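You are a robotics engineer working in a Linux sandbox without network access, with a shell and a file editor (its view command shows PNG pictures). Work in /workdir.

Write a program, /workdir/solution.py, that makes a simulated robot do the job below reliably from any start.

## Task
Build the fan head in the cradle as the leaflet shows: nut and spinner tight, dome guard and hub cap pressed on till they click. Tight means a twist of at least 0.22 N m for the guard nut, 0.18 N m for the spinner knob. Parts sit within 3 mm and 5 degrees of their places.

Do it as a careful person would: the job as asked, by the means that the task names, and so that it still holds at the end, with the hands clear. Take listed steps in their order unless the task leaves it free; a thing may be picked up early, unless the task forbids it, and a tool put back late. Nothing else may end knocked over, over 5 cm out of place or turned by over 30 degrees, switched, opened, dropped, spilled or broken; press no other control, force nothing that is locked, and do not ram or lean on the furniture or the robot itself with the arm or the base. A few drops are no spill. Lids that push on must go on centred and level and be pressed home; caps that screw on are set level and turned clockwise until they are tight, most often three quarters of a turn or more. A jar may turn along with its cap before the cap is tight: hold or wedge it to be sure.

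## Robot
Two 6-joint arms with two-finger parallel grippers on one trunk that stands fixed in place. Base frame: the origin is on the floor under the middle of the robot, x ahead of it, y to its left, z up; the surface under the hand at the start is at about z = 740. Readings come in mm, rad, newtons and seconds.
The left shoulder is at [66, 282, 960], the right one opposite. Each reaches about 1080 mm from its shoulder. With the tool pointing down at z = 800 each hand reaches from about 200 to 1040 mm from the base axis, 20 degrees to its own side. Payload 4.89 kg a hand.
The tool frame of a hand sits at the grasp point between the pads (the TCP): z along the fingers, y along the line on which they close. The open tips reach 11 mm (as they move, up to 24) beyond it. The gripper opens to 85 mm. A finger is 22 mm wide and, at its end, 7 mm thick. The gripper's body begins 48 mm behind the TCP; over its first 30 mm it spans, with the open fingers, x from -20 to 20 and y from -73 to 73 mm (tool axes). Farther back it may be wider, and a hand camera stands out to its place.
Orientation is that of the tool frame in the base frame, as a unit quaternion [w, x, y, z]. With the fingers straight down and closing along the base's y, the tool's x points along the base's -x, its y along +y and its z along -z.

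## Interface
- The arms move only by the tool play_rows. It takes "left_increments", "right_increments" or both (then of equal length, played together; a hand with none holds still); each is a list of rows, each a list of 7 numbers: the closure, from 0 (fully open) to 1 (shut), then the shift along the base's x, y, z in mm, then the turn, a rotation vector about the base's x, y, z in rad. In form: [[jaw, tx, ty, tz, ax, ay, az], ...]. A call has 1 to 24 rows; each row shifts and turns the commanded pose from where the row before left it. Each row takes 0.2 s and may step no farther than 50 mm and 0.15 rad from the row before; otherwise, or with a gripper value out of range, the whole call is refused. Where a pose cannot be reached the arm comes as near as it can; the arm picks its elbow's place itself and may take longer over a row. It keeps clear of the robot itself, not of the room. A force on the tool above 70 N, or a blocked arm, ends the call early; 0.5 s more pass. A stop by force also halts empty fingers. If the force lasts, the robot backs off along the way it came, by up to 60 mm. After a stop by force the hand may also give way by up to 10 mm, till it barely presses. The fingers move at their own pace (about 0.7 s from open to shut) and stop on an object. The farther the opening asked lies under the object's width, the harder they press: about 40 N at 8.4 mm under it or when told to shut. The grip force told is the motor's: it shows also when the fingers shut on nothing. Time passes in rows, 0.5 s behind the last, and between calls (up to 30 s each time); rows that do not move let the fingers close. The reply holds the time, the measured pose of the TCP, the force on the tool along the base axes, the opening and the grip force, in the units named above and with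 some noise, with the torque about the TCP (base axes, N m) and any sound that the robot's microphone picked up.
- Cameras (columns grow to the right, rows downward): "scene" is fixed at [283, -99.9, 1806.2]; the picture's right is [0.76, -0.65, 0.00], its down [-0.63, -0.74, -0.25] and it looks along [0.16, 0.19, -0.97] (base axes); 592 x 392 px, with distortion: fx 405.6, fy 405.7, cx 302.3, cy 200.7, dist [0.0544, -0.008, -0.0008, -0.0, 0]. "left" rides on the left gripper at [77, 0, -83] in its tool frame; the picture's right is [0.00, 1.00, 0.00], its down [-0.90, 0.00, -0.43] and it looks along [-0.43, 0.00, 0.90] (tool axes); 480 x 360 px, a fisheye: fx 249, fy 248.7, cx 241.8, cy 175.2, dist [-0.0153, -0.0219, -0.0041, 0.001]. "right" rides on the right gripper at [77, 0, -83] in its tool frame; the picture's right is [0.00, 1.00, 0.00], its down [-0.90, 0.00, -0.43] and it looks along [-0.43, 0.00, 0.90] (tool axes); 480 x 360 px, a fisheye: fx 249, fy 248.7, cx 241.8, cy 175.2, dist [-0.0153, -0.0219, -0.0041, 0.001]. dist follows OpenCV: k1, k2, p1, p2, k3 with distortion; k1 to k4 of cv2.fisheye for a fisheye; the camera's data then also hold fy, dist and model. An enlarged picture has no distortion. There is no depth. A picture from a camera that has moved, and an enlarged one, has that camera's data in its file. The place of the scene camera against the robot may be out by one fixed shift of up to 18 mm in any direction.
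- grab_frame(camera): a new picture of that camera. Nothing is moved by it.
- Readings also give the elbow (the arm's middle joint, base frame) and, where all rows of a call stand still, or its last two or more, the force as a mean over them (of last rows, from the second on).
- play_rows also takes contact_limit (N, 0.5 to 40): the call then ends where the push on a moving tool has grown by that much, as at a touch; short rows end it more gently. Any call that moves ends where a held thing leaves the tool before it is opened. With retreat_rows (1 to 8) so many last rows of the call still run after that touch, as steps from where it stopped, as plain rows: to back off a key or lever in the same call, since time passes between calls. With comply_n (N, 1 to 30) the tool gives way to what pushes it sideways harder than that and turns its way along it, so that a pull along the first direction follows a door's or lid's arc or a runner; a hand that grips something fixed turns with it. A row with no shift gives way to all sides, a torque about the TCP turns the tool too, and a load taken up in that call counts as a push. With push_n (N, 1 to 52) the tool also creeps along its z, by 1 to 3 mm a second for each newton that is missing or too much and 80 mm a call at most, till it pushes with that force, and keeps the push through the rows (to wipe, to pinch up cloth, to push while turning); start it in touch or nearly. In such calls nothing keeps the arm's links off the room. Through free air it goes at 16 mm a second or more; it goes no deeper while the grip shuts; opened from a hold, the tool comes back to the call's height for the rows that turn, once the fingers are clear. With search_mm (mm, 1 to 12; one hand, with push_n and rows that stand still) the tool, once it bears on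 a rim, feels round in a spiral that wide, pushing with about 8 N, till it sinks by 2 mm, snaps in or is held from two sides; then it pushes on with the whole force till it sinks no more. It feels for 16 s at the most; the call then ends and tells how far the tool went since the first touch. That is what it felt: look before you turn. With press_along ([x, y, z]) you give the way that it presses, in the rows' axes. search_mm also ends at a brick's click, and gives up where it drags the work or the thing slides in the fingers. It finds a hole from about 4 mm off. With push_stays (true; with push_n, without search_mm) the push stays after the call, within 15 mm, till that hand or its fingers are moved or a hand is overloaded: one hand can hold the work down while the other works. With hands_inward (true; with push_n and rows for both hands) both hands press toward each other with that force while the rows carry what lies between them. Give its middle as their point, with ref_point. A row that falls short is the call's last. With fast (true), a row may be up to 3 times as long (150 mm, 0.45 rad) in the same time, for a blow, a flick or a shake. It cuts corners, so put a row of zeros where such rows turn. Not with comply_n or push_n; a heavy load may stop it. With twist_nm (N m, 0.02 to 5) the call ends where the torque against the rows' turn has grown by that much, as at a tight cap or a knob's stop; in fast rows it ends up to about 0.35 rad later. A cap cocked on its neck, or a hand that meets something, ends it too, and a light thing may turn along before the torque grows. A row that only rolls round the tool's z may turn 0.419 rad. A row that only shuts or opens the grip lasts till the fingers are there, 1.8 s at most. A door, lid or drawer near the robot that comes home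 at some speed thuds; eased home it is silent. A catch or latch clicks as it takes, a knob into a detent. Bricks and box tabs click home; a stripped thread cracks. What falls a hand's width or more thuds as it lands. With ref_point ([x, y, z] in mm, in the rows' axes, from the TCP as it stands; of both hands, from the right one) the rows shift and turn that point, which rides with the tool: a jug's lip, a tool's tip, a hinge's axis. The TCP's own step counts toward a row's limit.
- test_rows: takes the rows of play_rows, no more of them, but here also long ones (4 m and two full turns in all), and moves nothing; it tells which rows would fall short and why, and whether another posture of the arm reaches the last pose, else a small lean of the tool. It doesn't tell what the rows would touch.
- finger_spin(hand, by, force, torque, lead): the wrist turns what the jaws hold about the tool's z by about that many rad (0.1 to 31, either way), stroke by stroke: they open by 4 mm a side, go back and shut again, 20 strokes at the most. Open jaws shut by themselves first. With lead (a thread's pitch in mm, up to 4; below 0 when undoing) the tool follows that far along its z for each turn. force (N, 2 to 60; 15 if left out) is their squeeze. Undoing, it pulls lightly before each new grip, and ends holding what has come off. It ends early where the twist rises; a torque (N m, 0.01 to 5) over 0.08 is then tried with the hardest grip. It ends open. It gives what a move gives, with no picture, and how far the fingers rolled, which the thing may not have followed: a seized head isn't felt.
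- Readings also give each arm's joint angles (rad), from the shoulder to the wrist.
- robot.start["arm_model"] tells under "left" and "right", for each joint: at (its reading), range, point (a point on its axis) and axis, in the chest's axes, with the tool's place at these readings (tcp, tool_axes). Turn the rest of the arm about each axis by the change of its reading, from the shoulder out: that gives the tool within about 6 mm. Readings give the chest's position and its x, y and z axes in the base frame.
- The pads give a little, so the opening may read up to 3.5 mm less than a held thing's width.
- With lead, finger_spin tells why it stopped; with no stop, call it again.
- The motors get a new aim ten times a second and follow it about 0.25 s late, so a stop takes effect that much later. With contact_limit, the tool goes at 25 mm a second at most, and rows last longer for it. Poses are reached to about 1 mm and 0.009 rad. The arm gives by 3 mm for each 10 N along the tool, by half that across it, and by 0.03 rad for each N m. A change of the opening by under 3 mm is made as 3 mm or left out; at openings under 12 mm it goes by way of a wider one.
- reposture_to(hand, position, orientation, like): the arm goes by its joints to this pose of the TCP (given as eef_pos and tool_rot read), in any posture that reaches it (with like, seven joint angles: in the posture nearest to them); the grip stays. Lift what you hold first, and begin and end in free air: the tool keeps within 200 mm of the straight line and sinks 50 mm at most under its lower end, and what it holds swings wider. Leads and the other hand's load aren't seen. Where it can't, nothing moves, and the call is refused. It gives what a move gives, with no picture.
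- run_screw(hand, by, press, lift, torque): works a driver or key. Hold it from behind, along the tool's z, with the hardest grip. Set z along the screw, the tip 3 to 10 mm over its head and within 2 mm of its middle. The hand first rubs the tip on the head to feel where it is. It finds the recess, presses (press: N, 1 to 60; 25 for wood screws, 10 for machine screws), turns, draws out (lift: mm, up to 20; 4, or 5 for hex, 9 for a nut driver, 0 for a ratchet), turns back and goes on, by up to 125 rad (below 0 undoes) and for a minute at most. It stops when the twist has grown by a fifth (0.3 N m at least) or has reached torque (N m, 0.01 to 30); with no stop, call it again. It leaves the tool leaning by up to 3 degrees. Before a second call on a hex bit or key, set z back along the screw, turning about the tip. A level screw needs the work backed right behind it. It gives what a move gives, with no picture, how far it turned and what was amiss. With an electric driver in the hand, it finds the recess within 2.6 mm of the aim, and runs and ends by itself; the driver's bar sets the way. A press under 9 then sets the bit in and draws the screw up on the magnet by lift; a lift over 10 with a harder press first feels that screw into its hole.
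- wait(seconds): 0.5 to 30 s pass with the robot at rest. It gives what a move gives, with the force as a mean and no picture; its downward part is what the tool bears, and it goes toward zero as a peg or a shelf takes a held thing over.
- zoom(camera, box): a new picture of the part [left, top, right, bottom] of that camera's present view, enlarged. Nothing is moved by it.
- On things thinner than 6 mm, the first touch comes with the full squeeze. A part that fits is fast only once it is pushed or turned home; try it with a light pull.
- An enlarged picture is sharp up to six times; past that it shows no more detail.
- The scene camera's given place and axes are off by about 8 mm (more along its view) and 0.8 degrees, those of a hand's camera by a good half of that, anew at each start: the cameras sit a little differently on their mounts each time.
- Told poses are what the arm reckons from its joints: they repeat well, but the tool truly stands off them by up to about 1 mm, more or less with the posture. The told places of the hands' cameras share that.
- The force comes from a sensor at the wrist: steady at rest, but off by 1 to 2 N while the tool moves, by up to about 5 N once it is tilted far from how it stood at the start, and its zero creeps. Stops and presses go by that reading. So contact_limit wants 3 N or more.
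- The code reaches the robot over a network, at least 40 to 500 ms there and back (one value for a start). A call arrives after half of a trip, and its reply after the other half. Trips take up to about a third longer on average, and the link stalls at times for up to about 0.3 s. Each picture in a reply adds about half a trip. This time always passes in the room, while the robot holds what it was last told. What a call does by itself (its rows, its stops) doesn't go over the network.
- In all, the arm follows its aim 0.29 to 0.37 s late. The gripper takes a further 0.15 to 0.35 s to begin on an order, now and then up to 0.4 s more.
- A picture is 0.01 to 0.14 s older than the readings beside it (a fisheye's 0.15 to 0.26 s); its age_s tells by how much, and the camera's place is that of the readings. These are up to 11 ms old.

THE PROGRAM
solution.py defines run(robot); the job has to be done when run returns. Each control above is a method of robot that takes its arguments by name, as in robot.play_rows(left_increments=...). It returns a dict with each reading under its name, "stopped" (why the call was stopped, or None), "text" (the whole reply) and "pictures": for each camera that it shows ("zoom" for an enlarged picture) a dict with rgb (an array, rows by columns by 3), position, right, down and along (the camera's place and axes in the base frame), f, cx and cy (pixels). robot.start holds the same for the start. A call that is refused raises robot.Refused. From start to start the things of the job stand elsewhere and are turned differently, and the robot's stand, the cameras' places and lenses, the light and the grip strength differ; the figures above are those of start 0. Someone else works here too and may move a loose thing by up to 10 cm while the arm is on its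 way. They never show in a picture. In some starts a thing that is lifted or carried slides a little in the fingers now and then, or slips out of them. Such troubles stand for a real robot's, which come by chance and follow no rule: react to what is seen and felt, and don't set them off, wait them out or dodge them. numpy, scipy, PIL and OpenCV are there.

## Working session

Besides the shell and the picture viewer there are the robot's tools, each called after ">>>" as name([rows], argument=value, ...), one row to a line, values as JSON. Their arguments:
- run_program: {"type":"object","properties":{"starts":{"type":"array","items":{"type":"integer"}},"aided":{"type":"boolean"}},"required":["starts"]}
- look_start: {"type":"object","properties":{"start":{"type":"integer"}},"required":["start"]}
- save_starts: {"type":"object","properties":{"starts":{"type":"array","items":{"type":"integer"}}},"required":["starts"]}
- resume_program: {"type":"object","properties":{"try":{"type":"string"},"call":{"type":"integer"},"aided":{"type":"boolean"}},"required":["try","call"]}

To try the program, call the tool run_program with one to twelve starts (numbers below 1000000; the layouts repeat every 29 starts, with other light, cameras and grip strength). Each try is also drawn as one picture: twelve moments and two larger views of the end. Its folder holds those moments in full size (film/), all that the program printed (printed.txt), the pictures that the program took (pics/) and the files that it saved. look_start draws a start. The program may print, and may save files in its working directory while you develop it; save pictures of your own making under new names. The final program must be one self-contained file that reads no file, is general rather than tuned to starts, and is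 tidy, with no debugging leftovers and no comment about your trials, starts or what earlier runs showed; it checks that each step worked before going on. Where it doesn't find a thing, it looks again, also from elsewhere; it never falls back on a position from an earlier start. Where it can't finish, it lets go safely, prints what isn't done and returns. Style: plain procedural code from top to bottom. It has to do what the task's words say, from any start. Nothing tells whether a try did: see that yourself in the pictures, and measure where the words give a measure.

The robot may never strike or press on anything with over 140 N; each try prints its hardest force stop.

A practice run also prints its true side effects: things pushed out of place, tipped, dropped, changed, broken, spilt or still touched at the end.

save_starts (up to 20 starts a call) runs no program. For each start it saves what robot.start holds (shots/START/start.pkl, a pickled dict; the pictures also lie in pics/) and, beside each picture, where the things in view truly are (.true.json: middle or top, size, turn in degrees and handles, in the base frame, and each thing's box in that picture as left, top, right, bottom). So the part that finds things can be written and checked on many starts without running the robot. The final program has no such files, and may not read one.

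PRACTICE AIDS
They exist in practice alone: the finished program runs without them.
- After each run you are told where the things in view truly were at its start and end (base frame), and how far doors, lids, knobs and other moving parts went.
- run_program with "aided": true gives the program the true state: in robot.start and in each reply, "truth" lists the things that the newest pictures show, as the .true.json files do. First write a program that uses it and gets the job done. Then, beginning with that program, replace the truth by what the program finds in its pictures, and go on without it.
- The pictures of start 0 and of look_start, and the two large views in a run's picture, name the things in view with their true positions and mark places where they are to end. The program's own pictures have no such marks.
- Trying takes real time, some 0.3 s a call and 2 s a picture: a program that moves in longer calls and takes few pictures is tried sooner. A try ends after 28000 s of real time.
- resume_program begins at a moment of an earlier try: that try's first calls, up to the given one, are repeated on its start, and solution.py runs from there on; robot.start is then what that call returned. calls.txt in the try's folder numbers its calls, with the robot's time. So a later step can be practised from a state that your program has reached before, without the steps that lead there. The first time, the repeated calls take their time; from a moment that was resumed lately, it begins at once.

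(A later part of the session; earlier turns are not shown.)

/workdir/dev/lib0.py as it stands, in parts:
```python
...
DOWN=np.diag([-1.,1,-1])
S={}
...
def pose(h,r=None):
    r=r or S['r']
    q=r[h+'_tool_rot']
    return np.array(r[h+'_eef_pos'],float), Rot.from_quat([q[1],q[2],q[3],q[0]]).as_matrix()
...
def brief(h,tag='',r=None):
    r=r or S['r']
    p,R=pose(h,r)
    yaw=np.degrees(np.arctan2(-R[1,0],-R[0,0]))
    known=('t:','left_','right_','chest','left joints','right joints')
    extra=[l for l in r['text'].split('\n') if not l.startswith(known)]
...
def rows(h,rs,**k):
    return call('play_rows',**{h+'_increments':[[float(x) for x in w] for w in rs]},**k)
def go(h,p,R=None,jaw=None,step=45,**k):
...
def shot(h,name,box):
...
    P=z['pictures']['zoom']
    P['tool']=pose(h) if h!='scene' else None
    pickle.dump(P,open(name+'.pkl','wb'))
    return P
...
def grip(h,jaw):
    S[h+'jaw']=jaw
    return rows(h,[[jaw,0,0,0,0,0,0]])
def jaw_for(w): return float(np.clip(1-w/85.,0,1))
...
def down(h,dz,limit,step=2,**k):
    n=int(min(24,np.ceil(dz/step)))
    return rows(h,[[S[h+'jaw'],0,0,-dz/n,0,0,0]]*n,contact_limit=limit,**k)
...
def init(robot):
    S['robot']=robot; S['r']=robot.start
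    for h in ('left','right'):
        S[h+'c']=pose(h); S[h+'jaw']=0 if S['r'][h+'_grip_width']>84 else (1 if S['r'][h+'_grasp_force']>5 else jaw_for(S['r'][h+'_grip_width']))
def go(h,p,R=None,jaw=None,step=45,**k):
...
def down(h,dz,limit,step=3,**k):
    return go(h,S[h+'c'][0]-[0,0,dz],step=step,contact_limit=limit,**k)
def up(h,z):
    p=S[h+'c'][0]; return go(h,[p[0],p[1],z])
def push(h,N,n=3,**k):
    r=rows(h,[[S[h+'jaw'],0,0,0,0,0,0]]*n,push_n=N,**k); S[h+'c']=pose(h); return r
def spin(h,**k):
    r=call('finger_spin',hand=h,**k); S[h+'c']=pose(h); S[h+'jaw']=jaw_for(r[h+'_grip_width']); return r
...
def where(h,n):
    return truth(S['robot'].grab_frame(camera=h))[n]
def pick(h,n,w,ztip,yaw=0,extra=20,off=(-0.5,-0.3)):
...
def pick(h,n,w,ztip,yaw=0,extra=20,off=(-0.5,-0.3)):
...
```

View /workdir/dev/m1.png

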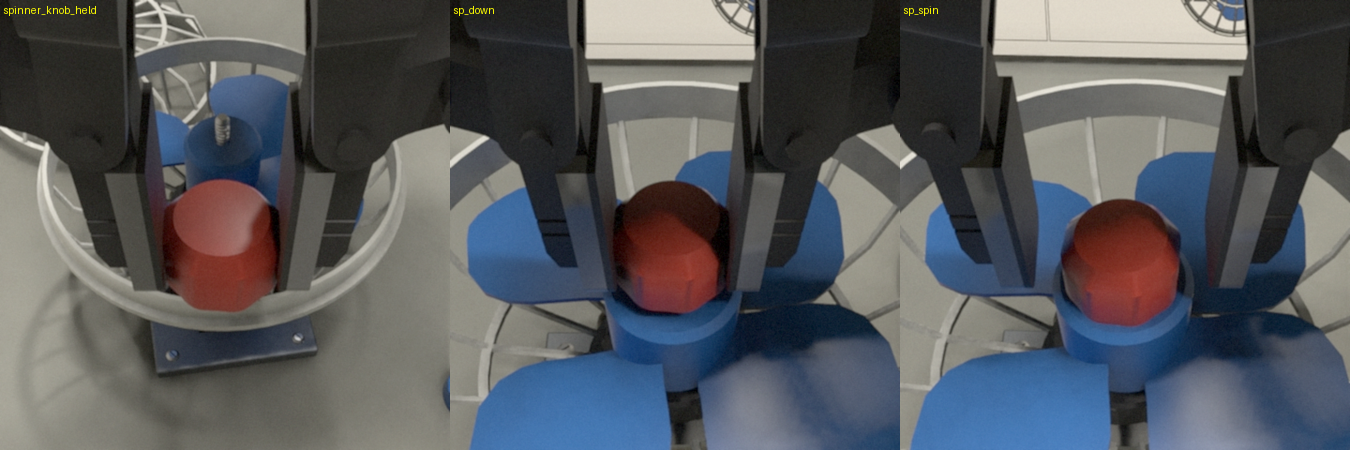

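```bash
cd /workdir; ls; ls dev runs; cat dev/lib0.py; cat dev/e10.py
```

```text
dev
pics
runs
shots
solution.py
start0
dev:
e1.py
e10.py
e2.py
e3.py
e4.py
e5.py
e6.py
e7.py
e8.py
e9.py
g1.py
g2.py
g3.py
geo.py
layouts.py
lib0.py
m1.png
m2.png
mont.py
par.pkl

runs:
003_start0
004_start0
005_start0
006_start0
007_start0
008_start0
009_start0
010_start0
011_start0
012_start0
013_start0
014_start0
015_start0
016_start0
017_start0
018_start0
import numpy as np, pickle, json
from scipy.spatial.transform import Rotation as Rot
from PIL import Image
import cv2
DOWN=np.diag([-1.,1,-1])
S={}
def Rz(a): return Rot.from_rotvec([0,0,a]).as_matrix()
def Ry(a): return Rot.from_rotvec([0,a,0]).as_matrix()
def Rx(a): return Rot.from_rotvec([a,0,0]).as_matrix()
def pose(h,r=None):
    r=r or S['r']
    q=r[h+'_tool_rot']
    return np.array(r[h+'_eef_pos'],float), Rot.from_quat([q[1],q[2],q[3],q[0]]).as_matrix()
def call(name,**k):
    r=getattr(S['robot'],name)(**k)
    if 'left_eef_pos' in r: S['r']=r
    return r
def brief(h,tag='',r=None):
    r=r or S['r']
    p,R=pose(h,r)
    yaw=np.degrees(np.arctan2(-R[1,0],-R[0,0]))
    known=('t:','left_','right_','chest','left joints','right joints')
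    extra=[l for l in r['text'].split('\n') if not l.startswith(known)]
    print(f"{tag} t={r['t']} p={p} yaw={yaw:.1f} z={np.round(R[:,2],3)} F={r[h+'_ft_force']} T={r[h+'_ft_torque']} w={r[h+'_grip_width']} g={r[h+'_grasp_force']} {[e[:230] for e in extra] or ''}")
def rows(h,rs,**k):
    return call('play_rows',**{h+'_increments':[[float(x) for x in w] for w in rs]},**k)
def go(h,p,R=None,jaw=None,step=45,**k):
    p0,R0=pose(h)
    if R is None: R=R0
    if jaw is None: jaw=S.get(h+'jaw',0)
    S[h+'jaw']=jaw
    d=np.array(p,float)-p0; rv=Rot.from_matrix(R@R0.T).as_rotvec()
    n=int(max(np.ceil(np.linalg.norm(d)/step),np.ceil(np.linalg.norm(rv)/0.14),1))
    rs=[[jaw,*(d/n),*(rv/n)] for _ in range(n)]
    while rs:
        r=rows(h,rs[:24],**k); rs=rs[24:]
        if r['stopped']: print('STOP',r['stopped']); break
    return r
CAMP=np.array([77.,0,-83]); CAMR=np.array([[0,1,0],[-0.9031,0,-0.4294],[-0.4294,0,0.9031]]).T
def view_pose(target,dist,az,el):
    """tool pose whose camera looks at target; az = heading of the view, el = angle from straight down"""
    R=Rz(az)@Ry(-(el-0.4437))@DOWN
    along=R@CAMR[:,2]
    return np.array(target,float)-dist*along-R@CAMP,R
def shot(h,name,box):
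    z=S['robot'].zoom(camera=h,box=[int(np.clip(b,0,m)) for b,m in zip(box,(480,360,480,360) if h!='scene' else (592,392,592,392))])
    P=z['pictures']['zoom']
    P['tool']=pose(h) if h!='scene' else None
    pickle.dump(P,open(name+'.pkl','wb'))
    return P
def cbox(mag,cx=242,cy=175):
    w=240/mag
    return [cx-w,cy-w,cx+w,cy+w]
def truth(r):
    return {t['name']:t for t in (r['truth'] if isinstance(r['truth'],list) else r['truth']['things'])}
def grip(h,jaw):
    S[h+'jaw']=jaw
    return rows(h,[[jaw,0,0,0,0,0,0]])
def jaw_for(w): return float(np.clip(1-w/85.,0,1))
def fine(h,p,R,n=4):
    go(h,p,R)
    for i in range(n):
        p1,R1=pose(h)
        if np.linalg.norm(p1-p)<0.25 and Rot.from_matrix(R@R1.T).magnitude()<0.004: break
        go(h,p,R)
def down(h,dz,limit,step=2,**k):
    n=int(min(24,np.ceil(dz/step)))
    return rows(h,[[S[h+'jaw'],0,0,-dz/n,0,0,0]]*n,contact_limit=limit,**k)
def tr(*names):
    for c in ('scene',):
        r=S['robot'].grab_frame(camera=c)
    T=truth(r)
    for n in names: print('   TRUE',T.get(n))
    return T
def side(h,name,c,d,az,el,mags):
    p,R=view_pose(c,d,az,el)
    p0,_=pose(h)
    go(h,[p0[0],p0[1],max(p0[2],1000)])
    go(h,[p[0],p[1],max(p[2],1000)],R)
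    go(h,p,R); go(h,p,R)
    for m in mags: shot(h,f'{name}_{m}',cbox(m))
def init(robot):
    S['robot']=robot; S['r']=robot.start
    for h in ('left','right'):
        S[h+'c']=pose(h); S[h+'jaw']=0 if S['r'][h+'_grip_width']>84 else (1 if S['r'][h+'_grasp_force']>5 else jaw_for(S['r'][h+'_grip_width']))
def go(h,p,R=None,jaw=None,step=45,**k):
    p0,R0=S[h+'c']
    if R is None: R=R0
    if jaw is None: jaw=S.get(h+'jaw',0)
    S[h+'jaw']=jaw
    p=np.array(p,float)
    d=p-p0; rv=Rot.from_matrix(R@R0.T).as_rotvec()
    n=int(max(np.ceil(np.linalg.norm(d)/step),np.ceil(np.linalg.norm(rv)/0.14),1))
    rs=[[jaw,*(d/n),*(rv/n)] for _ in range(n)]
    while rs:
        r=rows(h,rs[:24],**k); rs=rs[24:]
        if r['stopped']: break
    if r['stopped'] or 'out of reach' in r['text'] or k.get('push_n') or k.get('comply_n'):
        if 'contact_limit' in k and 'comply_n' not in k:
            e=d/np.linalg.norm(d); S[h+'c']=(p0+e*((pose(h)[0]-p0)@e),R)
        else: S[h+'c']=pose(h); print('RESYNC',r['stopped'])
    else:
        pm,Rm=pose(h); S[h+'c']=(p+0.3*(pm-p),Rot.from_rotvec(0.3*Rot.from_matrix(Rm@R.T).as_rotvec()).as_matrix()@R)
    return r
def down(h,dz,limit,step=3,**k):
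    return go(h,S[h+'c'][0]-[0,0,dz],step=step,contact_limit=limit,**k)
def up(h,z):
    p=S[h+'c'][0]; return go(h,[p[0],p[1],z])
def push(h,N,n=3,**k):
    r=rows(h,[[S[h+'jaw'],0,0,0,0,0,0]]*n,push_n=N,**k); S[h+'c']=pose(h); return r
def spin(h,**k):
    r=call('finger_spin',hand=h,**k); S[h+'c']=pose(h); S[h+'jaw']=jaw_for(r[h+'_grip_width']); return r
def tr(*names):
    T=truth(S['robot'].grab_frame(camera='scene'))
    for n in names:
        t=T.get(n); print('   TRUE',n,t and (t['centre'],t['yaw'],t['tilt'],t['foot_top_z']))
    return T
C=np.array([489.5,-30.])
def tip(w): return 24-(56.9-np.sqrt(57.15**2-(w/2-5.5)**2))
def where(h,n):
    return truth(S['robot'].grab_frame(camera=h))[n]
def pick(h,n,w,ztip,yaw=0,extra=20,off=(-0.5,-0.3)):
    R=Rz(yaw)@DOWN
    c=np.array(T0[n])
    go(h,[*c,960],R,jaw_for(w+extra))
    for z in (860,815,ztip+tip(w)+22):
        z=max(z,ztip+tip(w)+22)
        go(h,[*c,z]); c=np.array(where(h,n)['centre'][:2])+off
    go(h,[*c,z])
    r=down(h,22,6); brief(h,'at '+n)
    assert not r['stopped']
    grip(h,1); brief(h,'grip')
    up(h,950); brief(h,'lift'); t=where(h,n); print(t)
    shot(h,n.replace(' ','_')+'_held',[162,150,322,310])
    return np.array(t['centre'][:2])+off-pose(h)[0][:2]
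T0={'guard nut':(308,288),'fan impeller':(311,-207),'spinner knob':(509,89),'dome guard':(551,-219),'hub cap':(365,62)}
def pick(h,n,w,ztip,yaw=0,extra=20,off=(-0.5,-0.3)):
    R=Rz(yaw)@DOWN
    c=np.array(T0[n])
    go(h,[*c,960],R,jaw_for(w+extra))
    z=ztip+tip(w)+24
    for k in range(10):
        go(h,[*c,z if k else 860]); c1=np.array(where(h,n)['centre'][:2])+off
        still=np.linalg.norm(c1-c)<1.5; c=c1
        if still and k:
            r=down(h,24,6); brief(h,'at '+n)
            if not r['stopped']: break
            up(h,z)
    grip(h,1); brief(h,'grip')
    up(h,950); brief(h,'lift'); t=where(h,n); print(t)
    shot(h,n.replace(' ','_')+'_held',[162,150,322,310])
    return np.array(t['centre'][:2])+off-pose(h)[0][:2]
def run(robot):
    robot.start.update(robot.wait(seconds=0.5))
    init(robot)
    h='right'
    up('left',1000);go('left',[490,450,1000],DOWN)
    grip(h,jaw_for(48)); up(h,980)
    d=pick(h,'spinner knob',26,742,yaw=np.radians(-99),off=(0,0))
    go(h,[490,-30,950],DOWN); 
    for off in ((2,0),(3,0),(0,4),(0,0)):
        up(h,892)
        go(h,[490+off[0],-30+off[1],862+2+23.6+4]); brief(h,'over'); 
        down(h,20,5,step=2); brief(h,'down'); t=where(h,'spinner knob'); print(off,t['centre'],t['tilt'],t['foot_top_z'])
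    shot(h,'sp_down',[162,150,322,310])
    for i in range(3):
        r=spin(h,by=12.56,force=15,torque=0.3,lead=1.25); brief(h,'spin'); print(r['right_joint angles']); print(where(h,'spinner knob'),where(h,'fan impeller')['yaw'])
        if 'stopped:' in r['text']: break
    shot(h,'sp_spin',[162,150,322,310])
```

```bash
cd /workdir; cat dev/geo.py; tail -30 runs/018_start0/calls.txt; tail -40 runs/018_start0/printed.txt
```

```text
import numpy as np, pickle, cv2
from scipy.spatial.transform import Rotation as Rot
from scipy.optimize import least_squares
from scipy.ndimage import map_coordinates, gaussian_filter
from PIL import Image, ImageDraw
def rv(v): return Rot.from_rotvec(v).as_matrix()
def loadpic(f,hand):
    P=pickle.load(open(f,'rb')); P['hand']=hand; P['name']=f.split('/')[-1][:-4]
    R=np.array([P['right'],P['down'],P['along']]).T
    u,_,vt=np.linalg.svd(R); P['R']=u@vt
    P['img']=gaussian_filter(P['rgb'].astype(np.float32),(0.7,0.7,0))
    return P
def proj(P,X,m):
    R=P['R']@rv(m[3:]*1e-3); c=P['position']+P['R']@m[:3]
    q=(X-c)@R
    return q[:,:2]/q[:,2:]*P['f']+[P['cx'],P['cy']]
def circle(r,z,n=72,a0=0,a1=2*np.pi):
    a=np.linspace(a0,a1,n,endpoint=False)
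    return np.c_[r*np.cos(a),r*np.sin(a),np.full(n,z)],np.c_[-np.sin(a),np.cos(a),np.zeros(n)]
def seg(a,b,n=10):
    a=np.array(a,float);b=np.array(b,float); s=np.linspace(.1,.9,n)[:,None]
    return a+(b-a)*s,np.tile((b-a)/np.linalg.norm(b-a),(n,1))
def search(P,u,n,L):
    s=np.arange(-L-1,L+1.01,0.5); t=np.c_[-n[:,1],n[:,0]]
    prof=0
    for o in (-1.5,0,1.5):
        pts=u[:,None]+n[:,None]*s[None,:,None]+t[:,None]*o
        prof=prof+np.stack([map_coordinates(P['img'][...,c],[pts[...,1],pts[...,0]],order=1,mode='nearest') for c in range(3)],-1)/3
    g=np.linalg.norm(prof[:,2:]-prof[:,:-2],axis=-1); s=s[1:-1]
    pk=np.zeros_like(g,bool); pk[:,1:-1]=(g[:,1:-1]>=g[:,:-2])&(g[:,1:-1]>g[:,2:])
    sc=np.where(pk,np.sqrt(g)*np.exp(-0.5*(s/(0.6*L))**2),0)
    i=np.clip(sc.argmax(1),1,len(s)-2); k=np.arange(len(u))
    a,b,c=g[k,i-1],g[k,i],g[k,i+1]
    d=s[i]+0.25*np.clip((a-c)/np.minimum(a-2*b+c,-1e-6),-1,1)
    H,W=P['img'].shape[:2]
    ok=(b>3)&pk[k,i]&(u[:,0]>L)&(u[:,0]<W-L)&(u[:,1]>L)&(u[:,1]<H-L)
    return d,ok,b
def shift_search(P,u,n,W):
    if 'gx' not in P:
        im=cv2.GaussianBlur(P['img'],(0,0),0.8)
        P['gx']=cv2.Sobel(im,cv2.CV_32F,1,0)/8; P['gy']=cv2.Sobel(im,cv2.CV_32F,0,1)/8
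    H=P['gx'].shape[0]; sc=np.zeros((2*W+1,2*W+1))
    gx=np.pad(P['gx'],((2*W,2*W),(2*W,2*W),(0,0))); gy=np.pad(P['gy'],((2*W,2*W),(2*W,2*W),(0,0)))
    for (x,y),(a,b) in zip(np.round(u).astype(int),n):
        if not(0<=x<H and 0<=y<H): continue
        sl=(slice(y+W,y+3*W+1),slice(x+W,x+3*W+1))
        g=np.linalg.norm(gx[sl]*a+gy[sl]*b,axis=-1); t=np.linalg.norm(-gx[sl]*b+gy[sl]*a,axis=-1)
        g=np.maximum(g-t,0); sc+=g/(g+3)
    j,i=np.unravel_index(sc.argmax(),sc.shape)
    return np.array([i-W,j-W],float)
def fit(par,free,items,Ls,prior={},verbose=True):
    """items: list of (pic, fn(par)->(X,T))"""
    names=list(free)
    def mount(p,P): return np.array([p[P['hand'][0]+k] for k in ('x','y','z','a','b','c')])+np.array([p.get(P['name']+k,0) for k in ('x','y','z','a','b','c')])
    p0=dict(par)
    for L in Ls:
        obs=[]
        for P,fn in items:
            X,T=fn(par,P); m=mount(par,P); u=proj(P,X,m); t=proj(P,X+0.1*T,m)-u; t/=np.linalg.norm(t,axis=1)[:,None]+1e-9
            n=np.c_[t[:,1],-t[:,0]]
            if L<0: u=u+shift_search(P,u,n,-L)
            d,ok,b=search(P,u,n,L if L>0 else 4)
            obs.append((u+n*d[:,None],n,ok))
        def res(x,split=False):
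            p=dict(par); p.update(zip(names,x)); out=[]
            for (P,fn),(q,n,ok) in zip(items,obs):
                X,_=fn(p,P); out.append(((proj(P,X,mount(p,P))-q)*n).sum(1)[ok])
            if split: return out
            out.append(np.array([(p[k]-v)/s*0.3 for k,(v,s) in prior.items()]))
            return np.concatenate(out)
        x=least_squares(res,[par[k] for k in names],loss='cauchy',f_scale=max(0.4,abs(L)/6),max_nfev=15).x
        par=dict(par); par.update(zip(names,x))
    if verbose:
        for (P,fn),r in zip(items,res(x,True)): print(P['name'],len(r),round(float(np.median(abs(r))),2) if len(r) else None,end=' | ')
        print(); print({k:round(float(par[k]),2) for k in names})
    return par
def draw(par,items,out,cols=4,size=480):
    ims={}
    for P,fn in items:
        if P['name'] not in ims:
            ims[P['name']]=Image.fromarray(P['rgb']).point(lambda v:int(255*(v/255)**0.7)).resize((size,size),Image.LANCZOS)
        m=np.array([par[P['hand'][0]+k]+par.get(P['name']+k,0) for k in ('x','y','z','a','b','c')])
        d=ImageDraw.Draw(ims[P['name']]); s=size/P['rgb'].shape[0]
        for x,y in (proj(P,fn(par,P)[0],m)+.5)*s-.5: d.rectangle([x-.4,y-.4,x+.9,y+.9],fill=(255,0,255))
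    W=Image.new('RGB',(size*cols,size*((len(ims)+cols-1)//cols)))
    for k,im in enumerate(ims.values()): W.paste(im.rotate(180),(size*(k%cols),size*(k//cols)))
    W.save(out)
152 349.4 s grab_frame
153 349.5 s zoom
154 352.9 s play_rows
155 354.1 s play_rows
156 355.0 s play_rows
157 357.1 s play_rows
158 357.2 s grab_frame
159 358.3 s play_rows
160 359.3 s play_rows
161 360.8 s play_rows
162 360.9 s grab_frame
163 361.9 s play_rows
164 362.8 s play_rows
165 364.4 s play_rows
166 364.5 s grab_frame
167 365.5 s play_rows
168 366.5 s play_rows
169 368.6 s play_rows
170 368.6 s grab_frame
171 368.8 s zoom
172 422.2 s finger_spin
173 422.3 s grab_frame
174 422.4 s grab_frame
175 476.6 s finger_spin
176 476.7 s grab_frame
177 476.8 s grab_frame
178 532.4 s finger_spin
179 532.5 s grab_frame
180 532.7 s grab_frame
181 532.8 s zoom
at spinner knob t=345.9 p=[508.5  89.2 765.8] yaw=-98.9 z=[-0.001  0.002 -1.   ] F=[-0.2, 0.3, -0.2] T=[-0.02, -0.04, 0.01] w=45.2 g=0.0 
grip t=347.5 p=[508.5  89.2 765.8] yaw=-98.9 z=[-0.001  0.002 -1.   ] F=[-0.4, 0.4, 0.0] T=[-0.04, -0.07, 0.0] w=25.7 g=39.8 
lift t=349.2 p=[508.2  88.9 949.9] yaw=-98.9 z=[-0.001  0.002 -1.   ] F=[-0.1, 0.2, -0.7] T=[-0.02, -0.04, -0.01] w=25.7 g=39.8 
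{'name': 'spinner knob', 'centre': [508.0, 89.0, 933.0], 'size': [27.0, 25.0, 16.0], 'yaw': 121.0, 'tilt': 0, 'foot_top_z': [924.0, 941.0]}
over t=355.0 p=[491.9 -30.2 891.2] yaw=-0.1 z=[-0.002  0.002 -1.   ] F=[-0.3, 0.3, 0.0] T=[-0.03, -0.06, 0.01] w=25.7 g=39.3 
down t=357.1 p=[491.9 -29.8 881.7] yaw=-0.1 z=[-0.004  0.002 -1.   ] F=[-1.0, 0.8, 0.7] T=[-0.03, 0.03, 0.02] w=25.7 g=40.0 ["stopped in row 7 (right hand): the force on the tool changed by as much as was asked; the commanded pose now lies on the row's line, as far along as the tool got"]
(2, 0) [492.0, -30.0, 864.0] 1 [856.0, 873.0]
over t=359.3 p=[492.9 -30.7 891.9] yaw=-0.1 z=[-0.002  0.002 -1.   ] F=[0.0, 0.2, -0.6] T=[-0.01, -0.02, 0.0] w=25.7 g=39.7 
down t=360.8 p=[493.2 -30.5 887.7] yaw=-0.1 z=[-0.002  0.002 -1.   ] F=[-0.1, 0.7, 0.3] T=[-0.08, -0.03, 0.02] w=25.7 g=39.4 ["stopped in row 4 (right hand): the force on the tool changed by as much as was asked; the commanded pose now lies on the row's line, as far along as the tool got"]
(3, 0) [493.0, -31.0, 870.0] 1 [862.0, 879.0]
over t=362.8 p=[490.5 -25.7 891.7] yaw=-0.1 z=[-0.002  0.002 -1.   ] F=[0.0, -0.1, -0.2] T=[0.02, -0.01, 0.0] w=25.7 g=39.0 
down t=364.4 p=[490.5 -25.6 887.7] yaw=-0.1 z=[-0.002  0.002 -1.   ] F=[0.3, 0.2, 0.6] T=[-0.03, 0.02, 0.01] w=25.7 g=40.0 ["stopped in row 5 (right hand): the force on the tool changed by as much as was asked; the commanded pose now lies on the row's line, as far along as the tool got"]
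(0, 4) [491.0, -26.0, 870.0] 1 [862.0, 879.0]
over t=366.5 p=[489.8 -29.7 891.7] yaw=-0.1 z=[-0.002  0.002 -1.   ] F=[0.4, 0.6, -0.1] T=[-0.08, 0.06, 0.01] w=25.7 g=39.9 
down t=368.6 p=[489.6 -29.3 881.2] yaw=-0.1 z=[-0.002  0.002 -1.   ] F=[-1.1, 0.9, 0.8] T=[-0.06, -0.04, 0.0] w=25.7 g=39.6 ["stopped in row 7 (right hand): the force on the tool changed by as much as was asked; the commanded pose now lies on the row's line, as far along as the tool got"]
(0, 0) [490.0, -29.0, 864.0] 0 [856.0, 872.0]
spin t=422.2 p=[489.8 -30.  880.7] yaw=0.9 z=[-0.008  0.004 -1.   ] F=[-0.5, 0.3, -0.2] T=[-0.03, -0.08, 0.01] w=38.4 g=0.0 ['fingers rolled: 12.566', 'strokes: 6']
[0.501, 0.363, 0.0, 1.847, 2.204, 1.564, 0.485]
{'name': 'spinner knob', 'centre': [490.0, -30.0, 862.0], 'size': [27.0, 25.0, 16.0], 'yaw': -142.0, 'tilt': 0, 'foot_top_z': [854.0, 870.0]} -40.0
spin t=476.6 p=[489.8 -30.2 879.6] yaw=1.6 z=[-0.006  0.014 -1.   ] F=[-0.1, -0.2, -0.3] T=[0.02, -0.04, 0.01] w=38.4 g=0.0 ['fingers rolled: 12.566', 'strokes: 6']
[0.497, 0.361, 0.0, 1.854, 2.217, 1.555, 0.468]
{'name': 'spinner knob', 'centre': [490.0, -30.0, 860.0], 'size': [27.0, 25.0, 16.0], 'yaw': -141.0, 'tilt': 0, 'foot_top_z': [852.0, 868.0]} -40.0
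spin t=532.4 p=[491.  -30.4 880. ] yaw=2.1 z=[-0.006  0.016 -1.   ] F=[-0.3, 0.4, -0.5] T=[-0.04, -0.04, 0.0] w=38.4 g=0.0 ['fingers rolled: 12.566', 'strokes: 6']
[0.496, 0.361, 0.0, 1.854, 2.22, 1.553, 0.459]
{'name': 'spinner knob', 'centre': [490.0, -30.0, 858.0], 'size': [27.0, 25.0, 16.0], 'yaw': -141.0, 'tilt': 0, 'foot_top_z': [850.0, 866.0]} -40.0
```

```bash
cd /workdir; cat > dev/e11.py <<'EOF'
def run(robot):
    robot.start.update(robot.wait(seconds=0.5))
    init(robot)
    h='right'
    go(h,[490,-30,876.5],DOWN)
    for i in range(3):
        r=spin(h,by=6.28,force=15,torque=0.3,lead=1.0); brief(h,'spin'); print(r['text'][-300:]); print(where(h,'spinner knob'),where(h,'fan impeller'))
        if 'stopped:' in r['text']: break
    shot(h,'sp_spin',[162,150,322,310])
    # torque curve
    grip(h,1); brief(h,'grip')
    for i in range(10):
        rows(h,[[1,0,0,0,0,0,-0.03]]+[[1,0,0,0,0,0,0]]*3); brief(h,'tw')
    print(where(h,'spinner knob'),where(h,'fan impeller'))
    grip(h,jaw_for(42)); S[h+'c']=pose(h); up(h,980)
    shot(h,'sp_done',[162,150,322,310])
EOF
cat dev/lib0.py dev/e11.py > solution.py
```

```text
(no output)
```

>>> resume_program(try="018_start0", call=181, aided=true)

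```text
start 0: the program ran to its end; ended at 569 s after 22 calls; force stops 0; side effects: none; picture: runs/019_start0/film.png
truly, at the start (base frame, mm): fan motor middle [297.0, 148.0, 797.0], turned 149.0 degrees; bowl guard middle [477.0, 260.0, 759.0], turned -166.0 degrees; fan impeller middle [311.0, -207.0, 754.0], turned -37.0 degrees; guard nut middle [308.0, 288.0, 746.0], turned -143.0 degrees; spinner knob middle [509.0, 89.0, 748.0], turned 122.0 degrees; dome guard middle [551.0, -219.0, 769.0], turned -57.0 degrees; hub cap middle [365.0, 62.0, 746.0], turned 141.0 degrees; leaflet middle [808.0, 19.0, 873.0], turned -91.0 degrees; blue plug middle [485.0, 471.0, 747.0], turned -90.0 degrees; green plug middle [430.0, 471.0, 747.0], turned -90.0 degrees; red plug middle [375.0, 459.0, 747.0], turned -90.0 degrees
truly, at the end (base frame, mm): fan motor middle [490.0, -30.0, 805.0], turned 178.0 degrees; bowl guard middle [490.0, -31.0, 822.0], turned -169.0 degrees; fan impeller middle [490.0, -30.0, 836.0], turned -41.0 degrees; guard nut middle [490.0, -30.0, 812.0], turned -159.0 degrees; spinner knob middle [490.0, -30.0, 858.0], turned -177.0 degrees; dome guard middle [551.0, -219.0, 769.0], turned -57.0 degrees; hub cap middle [365.0, 62.0, 746.0], turned 141.0 degrees; blue plug middle [485.0, 471.0, 747.0], turned -90.0 degrees; green plug middle [430.0, 471.0, 747.0], turned -90.0 degrees; red plug middle [375.0, 459.0, 747.0], turned -90.0 degrees; yellow plug middle [320.0, 459.0, 747.0], turned -90.0 degrees; leaflet middle [808.0, 19.0, 873.0], turned -91.0 degrees; wiring chart middle [821.0, 700.0, 908.0], turned -90.0 degrees
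spin t=548.2 p=[489.3 -29.8 876. ] yaw=-20.8 z=[ 0.003  0.004 -1.   ] F=[0.1, 0.2, -0.3] T=[-0.04, 0.01, 0.01] w=38.4 g=0.0 ['fingers rolled: 0.157', 'strokes: 2', 'stopped: the twist at the wrist rose to the torque asked for']
0
right_joint angles: [0.504, 0.367, 0.0, 1.861, 2.232, 1.569, 0.867]
right_elbow: [190.0, -340.0, 1357.1]
chest position: [-0.1, -0.1, 960.0]
chest axes: [[1.0, 0.0, 0.0], [0.0, 1.0, 0.0], [0.0, 0.0, 1.0]]
fingers rolled: 0.157
strokes: 2
stopped: the twist at the wrist rose to the torque asked for
{'name': 'spinner knob', 'centre': [490.0, -30.0, 858.0], 'size': [27.0, 25.0, 16.0], 'yaw': -163.0, 'tilt': 0, 'foot_top_z': [850.0, 866.0]} {'name': 'fan impeller', 'centre': [490.0, -30.0, 836.0], 'size': [132.0, 132.0, 28.0], 'yaw': -38.0, 'tilt': 0, 'foot_top_z': [822.0, 850.0]}
grip t=550.3 p=[489.3 -29.8 876.1] yaw=-20.8 z=[ 0.003  0.004 -1.   ] F=[0.2, 0.0, 0.1] T=[-0.01, 0.02, 0.02] w=25.7 g=39.8 
tw t=551.8 p=[489.3 -29.8 876.1] yaw=-22.1 z=[ 0.003  0.004 -1.   ] F=[0.3, -0.2, -0.3] T=[0.04, 0.01, 0.05] w=25.7 g=39.8 
tw t=553.4 p=[489.4 -29.9 876.1] yaw=-23.8 z=[ 0.002  0.002 -1.   ] F=[0.8, -0.2, -0.5] T=[-0.11, 0.08, 0.24] w=25.7 g=39.9 
tw t=554.9 p=[489.4 -29.8 876.1] yaw=-25.3 z=[ 0.004 -0.001 -1.   ] F=[0.5, 0.1, -0.4] T=[-0.17, 0.07, 0.33] w=25.7 g=38.9 
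tw t=556.5 p=[489.4 -29.8 876.1] yaw=-26.7 z=[ 0.004  0.001 -1.   ] F=[0.2, 0.2, -0.1] T=[0.14, -0.05, 0.42] w=25.7 g=39.8 
tw t=558.0 p=[489.4 -29.8 876.1] yaw=-28.5 z=[ 0.004 -0.001 -1.   ] F=[0.3, 0.1, -0.4] T=[0.04, -0.06, 0.36] w=25.7 g=40.0 
tw t=559.6 p=[489.4 -29.7 876.1] yaw=-30.3 z=[ 0.004 -0.001 -1.   ] F=[-1.0, -1.2, 2.0] T=[-0.09, 0.14, 0.44] w=25.7 g=40.4 
tw t=561.1 p=[489.4 -29.7 876.1] yaw=-32.0 z=[ 0.004 -0.001 -1.   ] F=[0.5, 0.1, 0.0] T=[0.07, -0.11, 0.54] w=25.7 g=39.6 
tw t=562.7 p=[489.3 -29.7 876.1] yaw=-33.4 z=[ 0.006 -0.002 -1.   ] F=[-0.5, -0.8, 0.3] T=[0.16, -0.13, 0.55] w=25.7 g=40.5 
tw t=564.2 p=[489.3 -29.7 876.1] yaw=-35.1 z=[ 0.006 -0.002 -1.   ] F=[1.0, 0.2, 0.2] T=[0.1, -0.19, 0.53] w=25.7 g=39.5 
tw t=565.8 p=[489.3 -29.6 876.1] yaw=-36.8 z=[ 0.006  0.    -1.   ] F=[0.2, -0.2, 0.9] T=[0.02, 0.1, 0.47] w=25.7 g=39.8 
{'name': 'spinner knob', 'centre': [490.0, -30.0, 858.0], 'size': [27.0, 25.0, 16.0], 'yaw': -177.0, 'tilt': 0, 'foot_top_z': [850.0, 866.0]} {'name': 'fan impeller', 'centre': [490.0, -30.0, 836.0], 'size': [132.0, 132.0, 28.0], 'yaw': -41.0, 'tilt': 0, 'foot_top_z': [822.0, 850.0]}
```

```bash
cd /workdir; ls runs/004_start0 runs/006_start0; cat dev/mont.py; cat dev/g3.py | head -80
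```

```text
runs/004_start0:
bowl_guard_0.pkl
bowl_guard_1.pkl
bowl_guard_2.pkl
calls.txt
cradle_0.pkl
cradle_1.pkl
cradle_2.pkl
dome_guard_0.pkl
dome_guard_1.pkl
dome_guard_2.pkl
fan_impeller_0.pkl
fan_impeller_1.pkl
fan_impeller_2.pkl
fan_motor_0.pkl
fan_motor_1.pkl
fan_motor_2.pkl
film
film.png
guard_nut_0.pkl
guard_nut_1.pkl
guard_nut_2.pkl
hub_cap_0.pkl
hub_cap_1.pkl
hub_cap_2.pkl
pics
printed.txt
solution.py
spinner_knob_0.pkl
spinner_knob_1.pkl
spinner_knob_2.pkl

runs/006_start0:
bowl_hub_6.pkl
bowl_rim_side_2.pkl
bowl_rim_side_6.pkl
bowl_rim_top_6.pkl
bowl_top_2.4.pkl
calls.txt
cradle_side_4.pkl
cradle_top_3.5.pkl
dome_hub_6.pkl
dome_rim_side_6.pkl
dome_side_2.6.pkl
dome_top_2.4.pkl
film
film.png
imp_side_3.4.pkl
imp_top_3.pkl
motor_boss_6.pkl
motor_side_4.pkl
pics
printed.txt
solution.py
import sys,pickle,glob
from PIL import Image,ImageDraw
import numpy as np
def load(f):
    if f.endswith('.pkl'): return Image.fromarray(pickle.load(open(f,'rb'))['rgb'])
    return Image.open(f).convert('RGB')
def mont(files,cols,out,size=480,rot=True,gamma=0.7):
    n=len(files); W=Image.new('RGB',(size*cols,size*((n+cols-1)//cols)))
    for k,f in enumerate(files):
        im=load(f).point(lambda v:min(255,int(255*(v/255)**gamma)))
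        if rot: im=im.rotate(180)
        s=size/max(im.size); im=im.resize((int(im.size[0]*s),int(im.size[1]*s)),Image.LANCZOS)
        ImageDraw.Draw(im).text((4,4),f.split('/')[-1][:-4],fill=(255,255,0))
        W.paste(im,(size*(k%cols),size*(k//cols)))
    W.save(out)
if __name__=='__main__':
    mont(sys.argv[4:],int(sys.argv[1]),'/workdir/dev/'+sys.argv[3]+'.png',int(sys.argv[2]))
from g1 import *
par=pickle.load(open('par.pkl','rb'))
def side(P,c,r0,r1,z0,z1,sc,step=5,m=None):
    if m is None: m=np.array([par[P['hand'][0]+k] for k in 'xyzabc'])
    d=np.array(c[:2])-P['position'][:2]; d/=np.linalg.norm(d); e=np.array([d[1],-d[0],0])
    r=np.arange(r0,r1,1/sc); z=np.arange(z1,z0,-1/sc)
    X=np.array([c[0],c[1],c[2]])+r[None,:,None]*e+z[:,None,None]*np.array([0,0,1.])
    u=proj(P,X.reshape(-1,3),m).reshape(len(z),len(r),2).astype(np.float32)
    im=Image.fromarray(cv2.remap(P['rgb'],u[...,0],u[...,1],cv2.INTER_CUBIC)).point(lambda v:int(255*(v/255)**0.7))
    D=ImageDraw.Draw(im,'RGBA')
    for v in range(-200,200,step):
        if r0<=v<r1: D.line([(v-r0)*sc,0,(v-r0)*sc,im.size[1]],fill=(255,0,255,70)); D.text(((v-r0)*sc+2,2),str(v),fill=(255,255,0))
        if z0<v<=z1: D.line([0,(z1-v)*sc,im.size[0],(z1-v)*sc],fill=(255,0,255,70)); D.text((2,(z1-v)*sc),str(v),fill=(255,255,0))
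    return im
R2=lambda n:loadpic(B+n+'.pkl','right')
if __name__=='__main__':
    W=Image.new('RGB',(1800,1300))
    W.paste(side(L2('motor_boss_6'),[296.3,147.7,739],-20,20,45,120,12),(0,0))
    W.paste(side(L2('bowl_rim_side_6'),[475.1,259.2,739],60,95,10,50,14),(490,0))
    W.paste(side(R2('dome_hub_6'),[551,-219,740],-30,30,30,65,12),(1000,0))
    W.paste(side(R2('imp_side_3.4'),[311,-207,740],-35,35,-5,35,10),(1000,430))
    W.paste(side(R2('dome_side_2.6'),[551,-219,740],-95,95,-5,65,6,10),(500,850))
    W.paste(side(L('fan_motor_1'),[296.3,147.7,739],-40,40,-10,125,2.9,10),(0,905))
    W.save('m1.png')
```

```bash
cd /workdir; python3 dev/mont.py 3 480 m1 runs/006_start0/dome_hub_6.pkl runs/006_start0/dome_side_2.6.pkl runs/006_start0/dome_top_2.4.pkl runs/004_start0/hub_cap_0.pkl runs/004_start0/hub_cap_1.pkl runs/019_start0/sp_done.pkl
```

```text
(no output)
```

View /workdir/dev/m1.png

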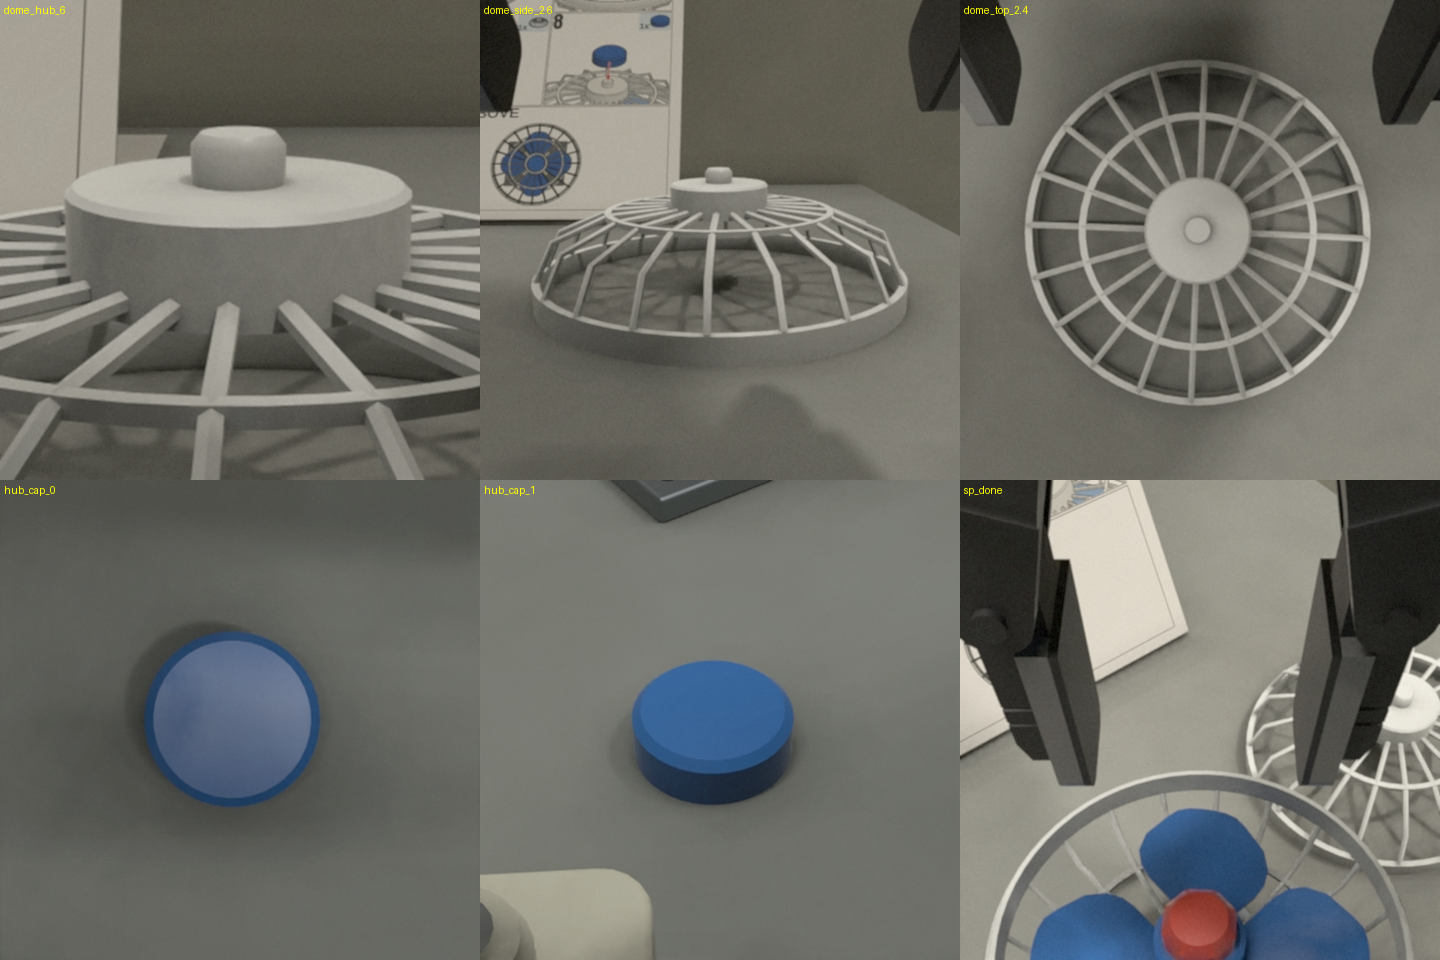

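```bash
cd /workdir; sed -n '1,16p' dev/e10.py > dev/pick2.py; cat > dev/e12.py <<'EOF'
def run(robot):
    robot.start.update(robot.wait(seconds=0.5))
    init(robot)
    h='right'
    d=pick(h,'dome guard',42,782,yaw=0,extra=16,off=(0,0))
    shot(h,'dome_held_wide',[62,0,422,360])
    go(h,[490,-30,950],DOWN); 
    for off in ((4,0),(3,0),(0,3),(2,0),(0,0)):
        up(h,912)
        go(h,[490+off[0],-30+off[1],910]); brief(h,'over'); 
        down(h,20,5,step=2); brief(h,'down'); t=where(h,'dome guard'); print(off,t['centre'],t['tilt'],t['foot_top_z'])
    shot(h,'dome_down',[62,0,422,360])
    for N in (10,15,20,25,30,35,40):
        r=push(h,N,5); brief(h,'push%d'%N); t=where(h,'dome guard'); print(t['centre'],t['tilt'],t['foot_top_z'],where(h,'fan motor')['centre'])
        print([k for k in r])
        if 'click' in r['text']: print(r['text']); break
    shot(h,'dome_pushed',[62,0,422,360])
EOF
cat dev/lib0.py dev/pick2.py dev/e12.py > solution.py; tail -3 runs/019_start0/calls.txt
```

```text
201 567.4 s play_rows
202 568.8 s play_rows
203 568.9 s zoom
```

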